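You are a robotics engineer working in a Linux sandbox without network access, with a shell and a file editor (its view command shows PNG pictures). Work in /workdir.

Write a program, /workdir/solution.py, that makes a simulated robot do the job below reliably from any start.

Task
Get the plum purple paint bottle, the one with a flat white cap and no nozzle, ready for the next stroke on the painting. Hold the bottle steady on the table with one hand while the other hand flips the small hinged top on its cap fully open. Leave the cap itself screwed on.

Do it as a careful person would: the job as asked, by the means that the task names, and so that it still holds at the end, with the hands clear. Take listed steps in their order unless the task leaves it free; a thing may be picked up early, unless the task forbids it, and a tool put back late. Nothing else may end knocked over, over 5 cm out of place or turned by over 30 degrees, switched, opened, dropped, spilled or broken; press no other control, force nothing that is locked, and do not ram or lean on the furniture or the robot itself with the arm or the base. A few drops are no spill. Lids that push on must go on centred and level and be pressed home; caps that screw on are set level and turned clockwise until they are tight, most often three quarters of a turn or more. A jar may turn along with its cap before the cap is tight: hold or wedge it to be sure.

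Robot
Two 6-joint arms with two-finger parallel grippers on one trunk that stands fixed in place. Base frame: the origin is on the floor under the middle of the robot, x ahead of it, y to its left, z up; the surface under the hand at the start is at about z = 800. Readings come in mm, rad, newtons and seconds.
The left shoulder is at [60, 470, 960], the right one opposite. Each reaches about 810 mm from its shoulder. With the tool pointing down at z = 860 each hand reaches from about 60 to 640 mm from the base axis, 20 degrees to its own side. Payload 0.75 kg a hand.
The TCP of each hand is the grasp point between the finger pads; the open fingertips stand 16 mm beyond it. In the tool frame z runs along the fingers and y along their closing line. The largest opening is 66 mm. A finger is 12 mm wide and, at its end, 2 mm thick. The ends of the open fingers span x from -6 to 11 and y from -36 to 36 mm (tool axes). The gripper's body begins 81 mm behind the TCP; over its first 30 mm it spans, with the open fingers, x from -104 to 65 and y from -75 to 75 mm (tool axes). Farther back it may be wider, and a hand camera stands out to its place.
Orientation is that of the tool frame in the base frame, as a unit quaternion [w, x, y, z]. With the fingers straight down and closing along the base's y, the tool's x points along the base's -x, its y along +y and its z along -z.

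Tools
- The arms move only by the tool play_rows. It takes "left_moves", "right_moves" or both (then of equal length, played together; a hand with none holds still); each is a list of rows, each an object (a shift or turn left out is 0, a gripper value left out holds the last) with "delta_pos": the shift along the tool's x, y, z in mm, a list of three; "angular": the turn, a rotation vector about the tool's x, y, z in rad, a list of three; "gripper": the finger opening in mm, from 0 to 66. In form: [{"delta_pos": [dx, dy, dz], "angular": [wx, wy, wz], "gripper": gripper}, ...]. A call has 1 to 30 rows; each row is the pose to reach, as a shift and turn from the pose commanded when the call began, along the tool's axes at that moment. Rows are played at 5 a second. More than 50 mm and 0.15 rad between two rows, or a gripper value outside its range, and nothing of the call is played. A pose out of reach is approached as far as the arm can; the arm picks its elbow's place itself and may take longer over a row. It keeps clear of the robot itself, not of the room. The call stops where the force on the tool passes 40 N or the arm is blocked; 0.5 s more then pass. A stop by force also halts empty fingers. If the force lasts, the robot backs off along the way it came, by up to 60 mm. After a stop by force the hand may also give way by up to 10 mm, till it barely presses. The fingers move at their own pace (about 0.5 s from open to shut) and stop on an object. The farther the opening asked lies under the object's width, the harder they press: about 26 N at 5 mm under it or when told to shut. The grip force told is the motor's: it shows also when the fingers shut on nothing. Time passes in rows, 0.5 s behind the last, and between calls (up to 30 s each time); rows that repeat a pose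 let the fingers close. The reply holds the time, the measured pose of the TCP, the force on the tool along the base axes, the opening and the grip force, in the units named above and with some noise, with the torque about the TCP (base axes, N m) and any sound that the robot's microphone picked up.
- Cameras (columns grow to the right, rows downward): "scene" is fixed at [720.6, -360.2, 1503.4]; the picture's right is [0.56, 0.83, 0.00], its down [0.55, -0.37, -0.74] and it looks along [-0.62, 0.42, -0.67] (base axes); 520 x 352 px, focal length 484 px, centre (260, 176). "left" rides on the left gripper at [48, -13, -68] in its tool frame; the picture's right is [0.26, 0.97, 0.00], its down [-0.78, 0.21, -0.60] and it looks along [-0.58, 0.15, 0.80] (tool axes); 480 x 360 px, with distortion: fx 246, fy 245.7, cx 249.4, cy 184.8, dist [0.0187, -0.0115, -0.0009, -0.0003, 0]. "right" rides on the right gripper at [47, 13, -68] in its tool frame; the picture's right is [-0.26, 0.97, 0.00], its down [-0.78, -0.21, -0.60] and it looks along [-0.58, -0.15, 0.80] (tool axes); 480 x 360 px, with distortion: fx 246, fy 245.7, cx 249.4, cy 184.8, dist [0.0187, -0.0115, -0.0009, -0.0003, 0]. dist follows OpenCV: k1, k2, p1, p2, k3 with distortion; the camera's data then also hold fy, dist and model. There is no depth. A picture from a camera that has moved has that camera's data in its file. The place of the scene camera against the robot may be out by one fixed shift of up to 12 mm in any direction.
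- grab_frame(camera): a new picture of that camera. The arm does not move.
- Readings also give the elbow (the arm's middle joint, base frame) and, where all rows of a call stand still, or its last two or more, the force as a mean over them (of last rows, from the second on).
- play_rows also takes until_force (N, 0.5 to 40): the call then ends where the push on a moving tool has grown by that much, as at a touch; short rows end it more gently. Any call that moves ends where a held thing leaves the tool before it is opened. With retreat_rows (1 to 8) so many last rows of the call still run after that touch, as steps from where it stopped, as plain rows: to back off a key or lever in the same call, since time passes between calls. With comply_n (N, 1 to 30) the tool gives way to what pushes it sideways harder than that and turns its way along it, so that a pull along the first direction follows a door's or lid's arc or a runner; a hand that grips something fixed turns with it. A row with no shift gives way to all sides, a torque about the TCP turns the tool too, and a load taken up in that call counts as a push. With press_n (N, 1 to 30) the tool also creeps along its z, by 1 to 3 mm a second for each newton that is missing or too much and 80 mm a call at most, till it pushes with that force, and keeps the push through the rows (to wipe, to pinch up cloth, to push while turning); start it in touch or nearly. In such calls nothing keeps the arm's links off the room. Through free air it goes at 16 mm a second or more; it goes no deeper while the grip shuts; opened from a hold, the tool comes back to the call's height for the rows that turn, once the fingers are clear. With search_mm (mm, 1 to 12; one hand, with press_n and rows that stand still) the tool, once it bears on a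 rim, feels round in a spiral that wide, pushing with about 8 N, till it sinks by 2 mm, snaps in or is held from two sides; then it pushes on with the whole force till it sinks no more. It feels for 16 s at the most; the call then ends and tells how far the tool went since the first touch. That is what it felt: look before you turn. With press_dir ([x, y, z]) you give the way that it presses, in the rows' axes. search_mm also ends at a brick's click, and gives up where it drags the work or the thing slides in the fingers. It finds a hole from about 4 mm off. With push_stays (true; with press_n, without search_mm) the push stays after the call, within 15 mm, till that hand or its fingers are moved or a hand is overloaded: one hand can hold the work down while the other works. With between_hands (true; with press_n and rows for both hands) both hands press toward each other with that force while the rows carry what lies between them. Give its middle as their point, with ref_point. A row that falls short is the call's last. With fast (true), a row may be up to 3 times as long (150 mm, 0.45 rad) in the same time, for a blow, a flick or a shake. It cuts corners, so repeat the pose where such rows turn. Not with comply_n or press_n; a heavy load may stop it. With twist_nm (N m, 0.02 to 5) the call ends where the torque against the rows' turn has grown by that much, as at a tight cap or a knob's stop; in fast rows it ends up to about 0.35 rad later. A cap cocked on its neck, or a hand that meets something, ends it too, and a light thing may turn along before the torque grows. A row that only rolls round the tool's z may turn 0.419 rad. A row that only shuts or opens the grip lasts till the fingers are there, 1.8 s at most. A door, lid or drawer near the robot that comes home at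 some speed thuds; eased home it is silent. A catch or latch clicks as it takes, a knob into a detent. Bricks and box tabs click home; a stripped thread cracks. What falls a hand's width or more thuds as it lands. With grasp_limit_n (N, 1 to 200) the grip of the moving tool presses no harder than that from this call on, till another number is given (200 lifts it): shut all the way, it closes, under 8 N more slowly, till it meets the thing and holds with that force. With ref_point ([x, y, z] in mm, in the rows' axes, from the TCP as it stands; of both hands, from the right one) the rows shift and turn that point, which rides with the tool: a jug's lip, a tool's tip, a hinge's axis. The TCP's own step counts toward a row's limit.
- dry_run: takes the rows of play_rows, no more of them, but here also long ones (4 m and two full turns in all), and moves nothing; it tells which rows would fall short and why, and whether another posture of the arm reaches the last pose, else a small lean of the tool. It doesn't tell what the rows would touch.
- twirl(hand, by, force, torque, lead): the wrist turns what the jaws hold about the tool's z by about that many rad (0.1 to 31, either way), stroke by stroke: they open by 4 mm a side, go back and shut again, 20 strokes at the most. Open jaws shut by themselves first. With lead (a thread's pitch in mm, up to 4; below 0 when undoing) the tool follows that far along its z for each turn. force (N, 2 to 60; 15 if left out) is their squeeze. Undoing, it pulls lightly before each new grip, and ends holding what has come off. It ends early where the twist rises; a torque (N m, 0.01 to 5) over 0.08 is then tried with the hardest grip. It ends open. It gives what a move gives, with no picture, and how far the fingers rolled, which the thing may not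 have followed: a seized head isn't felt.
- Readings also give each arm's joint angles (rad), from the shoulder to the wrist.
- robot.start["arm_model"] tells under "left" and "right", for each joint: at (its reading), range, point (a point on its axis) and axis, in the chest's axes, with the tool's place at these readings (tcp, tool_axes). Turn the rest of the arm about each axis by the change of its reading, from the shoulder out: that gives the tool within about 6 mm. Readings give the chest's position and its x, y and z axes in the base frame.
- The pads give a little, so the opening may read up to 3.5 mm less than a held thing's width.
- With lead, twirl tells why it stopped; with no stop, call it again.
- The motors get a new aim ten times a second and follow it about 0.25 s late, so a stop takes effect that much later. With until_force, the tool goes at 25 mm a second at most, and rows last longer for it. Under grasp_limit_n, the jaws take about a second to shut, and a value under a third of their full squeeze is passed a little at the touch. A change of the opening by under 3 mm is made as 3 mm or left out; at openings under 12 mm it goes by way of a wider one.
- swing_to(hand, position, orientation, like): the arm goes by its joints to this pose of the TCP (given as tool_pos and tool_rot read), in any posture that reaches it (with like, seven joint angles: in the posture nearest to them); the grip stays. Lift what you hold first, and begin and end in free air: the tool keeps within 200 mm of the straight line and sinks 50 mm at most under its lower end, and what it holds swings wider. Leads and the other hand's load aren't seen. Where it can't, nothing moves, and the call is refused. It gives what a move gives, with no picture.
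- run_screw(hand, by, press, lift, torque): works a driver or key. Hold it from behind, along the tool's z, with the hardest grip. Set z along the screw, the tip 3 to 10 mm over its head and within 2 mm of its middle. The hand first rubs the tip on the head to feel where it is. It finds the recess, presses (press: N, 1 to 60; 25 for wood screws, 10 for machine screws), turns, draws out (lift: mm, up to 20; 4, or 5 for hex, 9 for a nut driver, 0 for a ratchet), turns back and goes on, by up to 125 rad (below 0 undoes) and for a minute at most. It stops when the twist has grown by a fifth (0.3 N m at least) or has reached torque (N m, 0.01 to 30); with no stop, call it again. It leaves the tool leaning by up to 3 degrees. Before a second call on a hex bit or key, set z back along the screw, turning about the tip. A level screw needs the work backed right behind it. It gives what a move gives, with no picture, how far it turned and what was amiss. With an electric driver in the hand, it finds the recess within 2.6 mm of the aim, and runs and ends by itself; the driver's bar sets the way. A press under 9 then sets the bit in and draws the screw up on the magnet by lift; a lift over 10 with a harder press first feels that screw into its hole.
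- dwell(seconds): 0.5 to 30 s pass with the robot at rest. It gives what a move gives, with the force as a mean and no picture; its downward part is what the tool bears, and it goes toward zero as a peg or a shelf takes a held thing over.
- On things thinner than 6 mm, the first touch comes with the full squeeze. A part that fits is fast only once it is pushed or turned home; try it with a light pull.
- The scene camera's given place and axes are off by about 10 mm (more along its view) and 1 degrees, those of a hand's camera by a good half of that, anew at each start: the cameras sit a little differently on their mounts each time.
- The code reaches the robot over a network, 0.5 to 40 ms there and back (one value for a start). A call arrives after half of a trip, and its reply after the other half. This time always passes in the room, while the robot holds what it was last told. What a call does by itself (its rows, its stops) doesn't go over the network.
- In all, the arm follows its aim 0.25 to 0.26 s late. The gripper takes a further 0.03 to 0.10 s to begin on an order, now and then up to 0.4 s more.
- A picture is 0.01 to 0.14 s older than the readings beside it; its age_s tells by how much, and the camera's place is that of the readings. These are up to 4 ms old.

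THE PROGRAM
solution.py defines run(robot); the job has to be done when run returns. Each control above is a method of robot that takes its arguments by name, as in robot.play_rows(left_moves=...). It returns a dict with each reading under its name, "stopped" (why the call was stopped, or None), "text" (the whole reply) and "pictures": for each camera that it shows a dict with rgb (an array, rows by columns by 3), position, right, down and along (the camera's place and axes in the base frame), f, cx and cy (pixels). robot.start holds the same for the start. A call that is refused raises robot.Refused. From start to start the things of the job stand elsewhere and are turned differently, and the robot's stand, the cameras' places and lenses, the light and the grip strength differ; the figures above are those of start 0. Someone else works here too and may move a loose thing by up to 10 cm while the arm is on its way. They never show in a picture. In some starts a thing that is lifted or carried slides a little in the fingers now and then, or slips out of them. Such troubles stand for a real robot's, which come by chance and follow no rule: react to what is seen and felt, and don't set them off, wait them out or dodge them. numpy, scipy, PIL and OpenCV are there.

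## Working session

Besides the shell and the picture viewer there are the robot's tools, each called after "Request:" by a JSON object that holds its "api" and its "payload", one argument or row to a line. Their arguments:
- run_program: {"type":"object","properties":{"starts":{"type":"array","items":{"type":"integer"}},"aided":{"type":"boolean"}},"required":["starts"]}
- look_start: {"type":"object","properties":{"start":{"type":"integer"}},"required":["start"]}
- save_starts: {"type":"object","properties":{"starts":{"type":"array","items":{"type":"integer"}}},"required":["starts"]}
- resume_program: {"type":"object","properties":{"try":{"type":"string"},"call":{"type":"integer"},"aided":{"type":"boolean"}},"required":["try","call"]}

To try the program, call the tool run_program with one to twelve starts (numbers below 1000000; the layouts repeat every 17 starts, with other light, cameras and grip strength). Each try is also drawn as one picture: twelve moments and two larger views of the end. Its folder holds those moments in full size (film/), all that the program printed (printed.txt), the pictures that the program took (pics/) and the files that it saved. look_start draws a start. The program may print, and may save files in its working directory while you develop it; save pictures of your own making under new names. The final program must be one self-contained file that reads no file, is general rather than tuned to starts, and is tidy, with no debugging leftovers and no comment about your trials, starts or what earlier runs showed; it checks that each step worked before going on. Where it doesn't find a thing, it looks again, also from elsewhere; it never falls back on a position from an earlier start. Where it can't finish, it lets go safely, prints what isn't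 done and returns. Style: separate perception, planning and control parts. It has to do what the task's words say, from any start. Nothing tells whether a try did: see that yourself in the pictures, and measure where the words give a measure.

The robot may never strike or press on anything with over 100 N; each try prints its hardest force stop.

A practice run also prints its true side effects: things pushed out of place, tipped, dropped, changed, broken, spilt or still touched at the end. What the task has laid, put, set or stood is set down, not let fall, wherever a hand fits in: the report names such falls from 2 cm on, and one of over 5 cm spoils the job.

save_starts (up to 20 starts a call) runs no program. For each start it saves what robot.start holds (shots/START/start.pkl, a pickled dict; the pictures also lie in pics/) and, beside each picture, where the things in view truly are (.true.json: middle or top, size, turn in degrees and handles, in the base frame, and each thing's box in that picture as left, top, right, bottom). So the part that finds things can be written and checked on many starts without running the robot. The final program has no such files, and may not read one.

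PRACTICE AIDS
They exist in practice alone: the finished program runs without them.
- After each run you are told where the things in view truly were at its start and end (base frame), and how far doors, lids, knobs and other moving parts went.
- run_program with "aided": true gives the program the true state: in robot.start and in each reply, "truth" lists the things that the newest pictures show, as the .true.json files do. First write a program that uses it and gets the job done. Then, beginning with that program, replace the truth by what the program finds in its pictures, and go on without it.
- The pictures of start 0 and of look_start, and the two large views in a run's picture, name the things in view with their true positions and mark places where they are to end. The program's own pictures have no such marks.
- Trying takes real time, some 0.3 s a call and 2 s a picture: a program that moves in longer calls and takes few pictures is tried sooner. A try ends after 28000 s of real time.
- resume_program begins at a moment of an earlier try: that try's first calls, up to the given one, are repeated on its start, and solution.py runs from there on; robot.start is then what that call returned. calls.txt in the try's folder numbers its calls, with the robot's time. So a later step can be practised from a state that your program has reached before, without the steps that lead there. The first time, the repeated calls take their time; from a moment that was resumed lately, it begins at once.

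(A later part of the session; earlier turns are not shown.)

View /workdir/runs/034_start409/film.png

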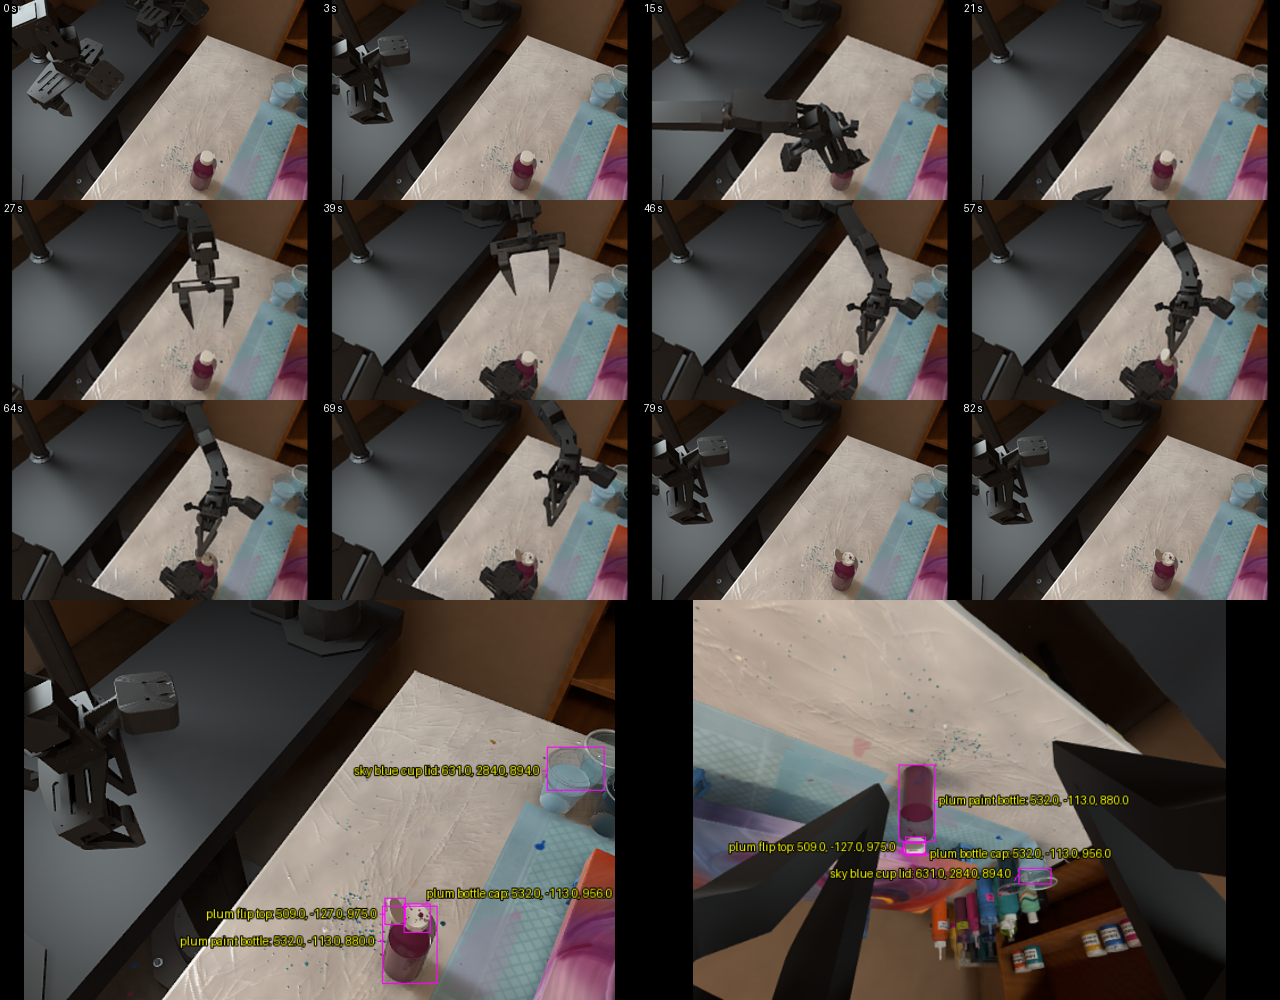

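Request:
{"api": "run_program", "payload": {
  "starts": [7311,18452,40967,88213,150021,262144,333337,471903,590118,684420,812345,999331]
}}

```text
start 7311: the program ran to its end; ended at 80 s after 59 calls; force stops 0; side effects: none; picture: runs/036_start7311/film.png
truly, at the start (base frame, mm): plum paint bottle middle [529.0, -114.0, 880.0], turned 122.0 degrees; plum flip top middle [529.0, -114.0, 967.0], turned to -0.0 degrees (shut 0.0, open 130.0); plum bottle cap middle [529.0, -114.0, 956.0], turned 122.0 degrees
truly, at the end (base frame, mm): plum paint bottle middle [531.0, -113.0, 880.0], turned 121.0 degrees; plum flip top middle [507.0, -128.0, 975.0], turned to 130.0 degrees (shut 0.0, open 130.0); plum bottle cap middle [531.0, -113.0, 956.0], turned 121.0 degrees; sky blue cup lid middle [631.0, 284.0, 894.0], turned -90.0 degrees
truly, parts that move: plum flip top turns from 0 (shut) to 130 (open) degrees: -0 at the start, -0 to 130 on the way, 130 at the end
Done: the bottle stands free, with its hinged top fully open.

start 18452: the program ran to its end; ended at 79 s after 63 calls; force stops 0; side effects: none; picture: runs/036_start18452/film.png
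truly, at the start (base frame, mm): plum paint bottle middle [510.0, 17.0, 880.0], turned 114.0 degrees; plum flip top middle [510.0, 17.0, 967.0], turned to -0.0 degrees (shut 0.0, open 130.0); plum bottle cap middle [510.0, 17.0, 956.0], turned 114.0 degrees; sky blue cup lid middle [681.0, 284.0, 894.0], turned -90.0 degrees
truly, at the end (base frame, mm): plum paint bottle middle [511.0, 18.0, 880.0], turned 113.0 degrees; plum flip top middle [486.0, 7.0, 975.0], turned to 130.0 degrees (shut 0.0, open 130.0); plum bottle cap middle [511.0, 18.0, 956.0], turned 113.0 degrees
truly, parts that move: plum flip top turns from 0 (shut) to 130 (open) degrees: -0 at the start, -0 to 130 on the way, 130 at the end; teal nozzle tip turns from 0 (shut) to 130 (open) degrees: -0 at the start, -0 to -0 on the way, -0 at the end
Done: the bottle stands free, with its hinged top fully open.

start 40967: the program ran to its end; ended at 78 s after 59 calls; force stops 0; side effects: none; picture: runs/036_start40967/film.png
truly, at the start (base frame, mm): plum paint bottle middle [358.0, -127.0, 880.0], turned -95.0 degrees; plum flip top middle [358.0, -127.0, 967.0], turned to -0.0 degrees (shut 0.0, open 130.0); plum bottle cap middle [358.0, -127.0, 956.0], turned -95.0 degrees; canvas riser middle [680.0, -392.0, 830.0], turned -76.0 degrees
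truly, at the end (base frame, mm): plum paint bottle middle [359.0, -128.0, 880.0], turned -95.0 degrees; plum flip top middle [387.0, -130.0, 975.0], turned to 130.0 degrees (shut 0.0, open 130.0); plum bottle cap middle [359.0, -128.0, 956.0], turned -95.0 degrees; sky blue cup lid middle [581.0, 334.0, 894.0], turned -90.0 degrees; sky blue paint cup middle [581.0, 334.0, 847.0], turned -90.0 degrees
truly, parts that move: plum flip top turns from 0 (shut) to 130 (open) degrees: -0 at the start, -0 to 130 on the way, 130 at the end
Done: the bottle stands free, with its hinged top fully open.

start 88213: the program ran to its end; ended at 74 s after 59 calls; force stops 0; side effects: none; picture: runs/036_start88213/film.png
truly, at the start (base frame, mm): plum paint bottle middle [435.0, -69.0, 880.0], turned -51.0 degrees; plum flip top middle [435.0, -69.0, 967.0], turned to -0.0 degrees (shut 0.0, open 130.0); plum bottle cap middle [435.0, -69.0, 956.0], turned -51.0 degrees
truly, at the end (base frame, mm): plum paint bottle middle [435.0, -69.0, 880.0], turned -51.0 degrees; plum flip top middle [456.0, -52.0, 975.0], turned to 130.0 degrees (shut 0.0, open 130.0); plum bottle cap middle [435.0, -69.0, 956.0], turned -51.0 degrees; sky blue cup lid middle [631.0, 284.0, 894.0], turned -90.0 degrees
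truly, parts that move: plum flip top turns from 0 (shut) to 130 (open) degrees: -0 at the start, -0 to 130 on the way, 130 at the end
Done: the bottle stands free, with its hinged top fully open.

start 150021: the program ran to its end; ended at 83 s after 63 calls; force stops 0; side effects: none; picture: runs/036_start150021/film.png
truly, at the start (base frame, mm): plum paint bottle middle [414.0, -93.0, 880.0], turned 118.0 degrees; plum flip top middle [414.0, -93.0, 967.0], turned to -0.0 degrees (shut 0.0, open 130.0); plum bottle cap middle [414.0, -93.0, 956.0], turned 118.0 degrees
truly, at the end (base frame, mm): plum paint bottle middle [414.0, -93.0, 880.0], turned 118.0 degrees; plum flip top middle [390.0, -106.0, 975.0], turned to 130.0 degrees (shut 0.0, open 130.0); plum bottle cap middle [414.0, -93.0, 956.0], turned 118.0 degrees; sky blue cup lid middle [631.0, 334.0, 894.0], turned -90.0 degrees
truly, parts that move: plum flip top turns from 0 (shut) to 130 (open) degrees: -0 at the start, -0 to 130 on the way, 130 at the end
Done: the bottle stands free, with its hinged top fully open.

start 262144: the program ran to its end; ended at 76 s after 58 calls; force stops 0; side effects: none; picture: runs/036_start262144/film.png
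truly, at the start (base frame, mm): plum paint bottle middle [408.0, -25.0, 880.0], turned 82.0 degrees; plum flip top middle [408.0, -25.0, 967.0], turned to -0.0 degrees (shut 0.0, open 130.0); plum bottle cap middle [408.0, -25.0, 956.0], turned 82.0 degrees
truly, at the end (base frame, mm): plum paint bottle middle [406.0, -25.0, 880.0], turned 82.0 degrees; plum flip top middle [379.0, -21.0, 975.0], turned to 130.0 degrees (shut 0.0, open 130.0); plum bottle cap middle [406.0, -25.0, 956.0], turned 82.0 degrees
truly, parts that move: plum flip top turns from 0 (shut) to 130 (open) degrees: -0 at the start, -0 to 130 on the way, 130 at the end
Done: the bottle stands free, with its hinged top fully open.

start 333337: the program ran to its end; ended at 80 s after 62 calls; force stops 0; side effects: none; picture: runs/036_start333337/film.png
truly, at the start (base frame, mm): plum paint bottle middle [529.0, -114.0, 880.0], turned 122.0 degrees; plum flip top middle [529.0, -114.0, 967.0], turned to -0.0 degrees (shut 0.0, open 130.0); plum bottle cap middle [529.0, -114.0, 956.0], turned 122.0 degrees; sky blue cup lid middle [631.0, 284.0, 894.0], turned -90.0 degrees
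truly, at the end (base frame, mm): plum paint bottle middle [530.0, -113.0, 880.0], turned 121.0 degrees; plum flip top middle [507.0, -128.0, 975.0], turned to 130.0 degrees (shut 0.0, open 130.0); plum bottle cap middle [530.0, -113.0, 956.0], turned 121.0 degrees; sky blue cup lid middle [631.0, 284.0, 894.0], turned -90.0 degrees
truly, parts that move: plum flip top turns from 0 (shut) to 130 (open) degrees: -0 at the start, -0 to 130 on the way, 130 at the end
Done: the bottle stands free, with its hinged top fully open.

start 471903: the program ran to its end; ended at 73 s after 57 calls; force stops 0; side effects: none; picture: runs/036_start471903/film.png
truly, at the start (base frame, mm): plum paint bottle middle [435.0, -69.0, 880.0], turned -51.0 degrees; plum flip top middle [435.0, -69.0, 967.0], turned to -0.0 degrees (shut 0.0, open 130.0); plum bottle cap middle [435.0, -69.0, 956.0], turned -51.0 degrees
truly, at the end (base frame, mm): plum paint bottle middle [436.0, -69.0, 880.0], turned -51.0 degrees; plum flip top middle [458.0, -51.0, 975.0], turned to 130.0 degrees (shut 0.0, open 130.0); plum bottle cap middle [436.0, -69.0, 956.0], turned -51.0 degrees; sky blue cup lid middle [631.0, 284.0, 894.0], turned -90.0 degrees
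truly, parts that move: plum flip top turns from 0 (shut) to 130 (open) degrees: -0 at the start, -0 to 130 on the way, 130 at the end
Done: the bottle stands free, with its hinged top fully open.

start 590118: the program ran to its end; ended at 77 s after 61 calls; force stops 0; side effects: none; picture: runs/036_start590118/film.png
truly, at the start (base frame, mm): plum paint bottle middle [358.0, -127.0, 880.0], turned -95.0 degrees; plum flip top middle [358.0, -127.0, 967.0], turned to -0.0 degrees (shut 0.0, open 130.0); plum bottle cap middle [358.0, -127.0, 956.0], turned -95.0 degrees; canvas riser middle [680.0, -392.0, 830.0], turned -76.0 degrees
truly, at the end (base frame, mm): plum paint bottle middle [360.0, -127.0, 880.0], turned -94.0 degrees; plum flip top middle [387.0, -129.0, 975.0], turned to 130.0 degrees (shut 0.0, open 130.0); plum bottle cap middle [360.0, -127.0, 956.0], turned -94.0 degrees; sky blue cup lid middle [581.0, 334.0, 894.0], turned -90.0 degrees; sky blue paint cup middle [581.0, 334.0, 847.0], turned -90.0 degrees
truly, parts that move: plum flip top turns from 0 (shut) to 130 (open) degrees: -0 at the start, -0 to 130 on the way, 130 at the end
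Done: the bottle stands free, with its hinged top fully open.

start 684420: the program ran to its end; ended at 73 s after 54 calls; force stops 0; side effects: none; picture: runs/036_start684420/film.png
truly, at the start (base frame, mm): plum paint bottle middle [435.0, -69.0, 880.0], turned -51.0 degrees; plum flip top middle [435.0, -69.0, 967.0], turned to -0.0 degrees (shut 0.0, open 130.0); plum bottle cap middle [435.0, -69.0, 956.0], turned -51.0 degrees
truly, at the end (base frame, mm): plum paint bottle middle [438.0, -69.0, 880.0], turned -50.0 degrees; plum flip top middle [459.0, -51.0, 975.0], turned to 130.0 degrees (shut 0.0, open 130.0); plum bottle cap middle [438.0, -69.0, 956.0], turned -50.0 degrees; sky blue cup lid middle [631.0, 284.0, 894.0], turned -90.0 degrees
truly, parts that move: plum flip top turns from 0 (shut) to 130 (open) degrees: -0 at the start, -0 to 130 on the way, 130 at the end
Done: the bottle stands free, with its hinged top fully open.

start 812345: the program ran to its end; ended at 70 s after 53 calls; force stops 0; side effects: none; picture: runs/036_start812345/film.png
truly, at the start (base frame, mm): plum paint bottle middle [435.0, -69.0, 880.0], turned -51.0 degrees; plum flip top middle [435.0, -69.0, 967.0], turned to -0.0 degrees (shut 0.0, open 130.0); plum bottle cap middle [435.0, -69.0, 956.0], turned -51.0 degrees
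truly, at the end (base frame, mm): plum paint bottle middle [437.0, -69.0, 880.0], turned -50.0 degrees; plum flip top middle [459.0, -51.0, 975.0], turned to 130.0 degrees (shut 0.0, open 130.0); plum bottle cap middle [437.0, -69.0, 956.0], turned -50.0 degrees; sky blue cup lid middle [631.0, 284.0, 894.0], turned -90.0 degrees
truly, parts that move: plum flip top turns from 0 (shut) to 130 (open) degrees: -0 at the start, -0 to 130 on the way, 130 at the end
Done: the bottle stands free, with its hinged top fully open.

start 999331: the program ran to its end; ended at 76 s after 56 calls; force stops 0; side effects: none; picture: runs/036_start999331/film.png
truly, at the start (base frame, mm): plum paint bottle middle [457.0, -113.0, 880.0], turned -77.0 degrees; plum flip top middle [457.0, -113.0, 967.0], turned to -0.0 degrees (shut 0.0, open 130.0); plum bottle cap middle [457.0, -113.0, 956.0], turned -77.0 degrees; canvas riser middle [680.0, -342.0, 830.0], turned -76.0 degrees
truly, at the end (base frame, mm): plum paint bottle middle [458.0, -113.0, 880.0], turned -77.0 degrees; plum flip top middle [485.0, -107.0, 975.0], turned to 130.0 degrees (shut 0.0, open 130.0); plum bottle cap middle [458.0, -113.0, 956.0], turned -77.0 degrees; sky blue cup lid middle [581.0, 384.0, 894.0], turned -90.0 degrees
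truly, parts that move: plum flip top turns from 0 (shut) to 130 (open) degrees: -0 at the start, -0 to 130 on the way, 130 at the end
Done: the bottle stands free, with its hinged top fully open.
```

```bash
cd /workdir && cp solution.py final_v4.py && md5sum solution.py && grep -L "^Done" runs/034_start*/printed.txt runs/035_start*/printed.txt; cat runs/034_start*/printed.txt runs/035_start*/printed.txt | sort | uniq -c
```

```text
debf0b16a05847a8e4e1c3a174549044  solution.py
     24 Done: the bottle stands free, with its hinged top fully open.
```

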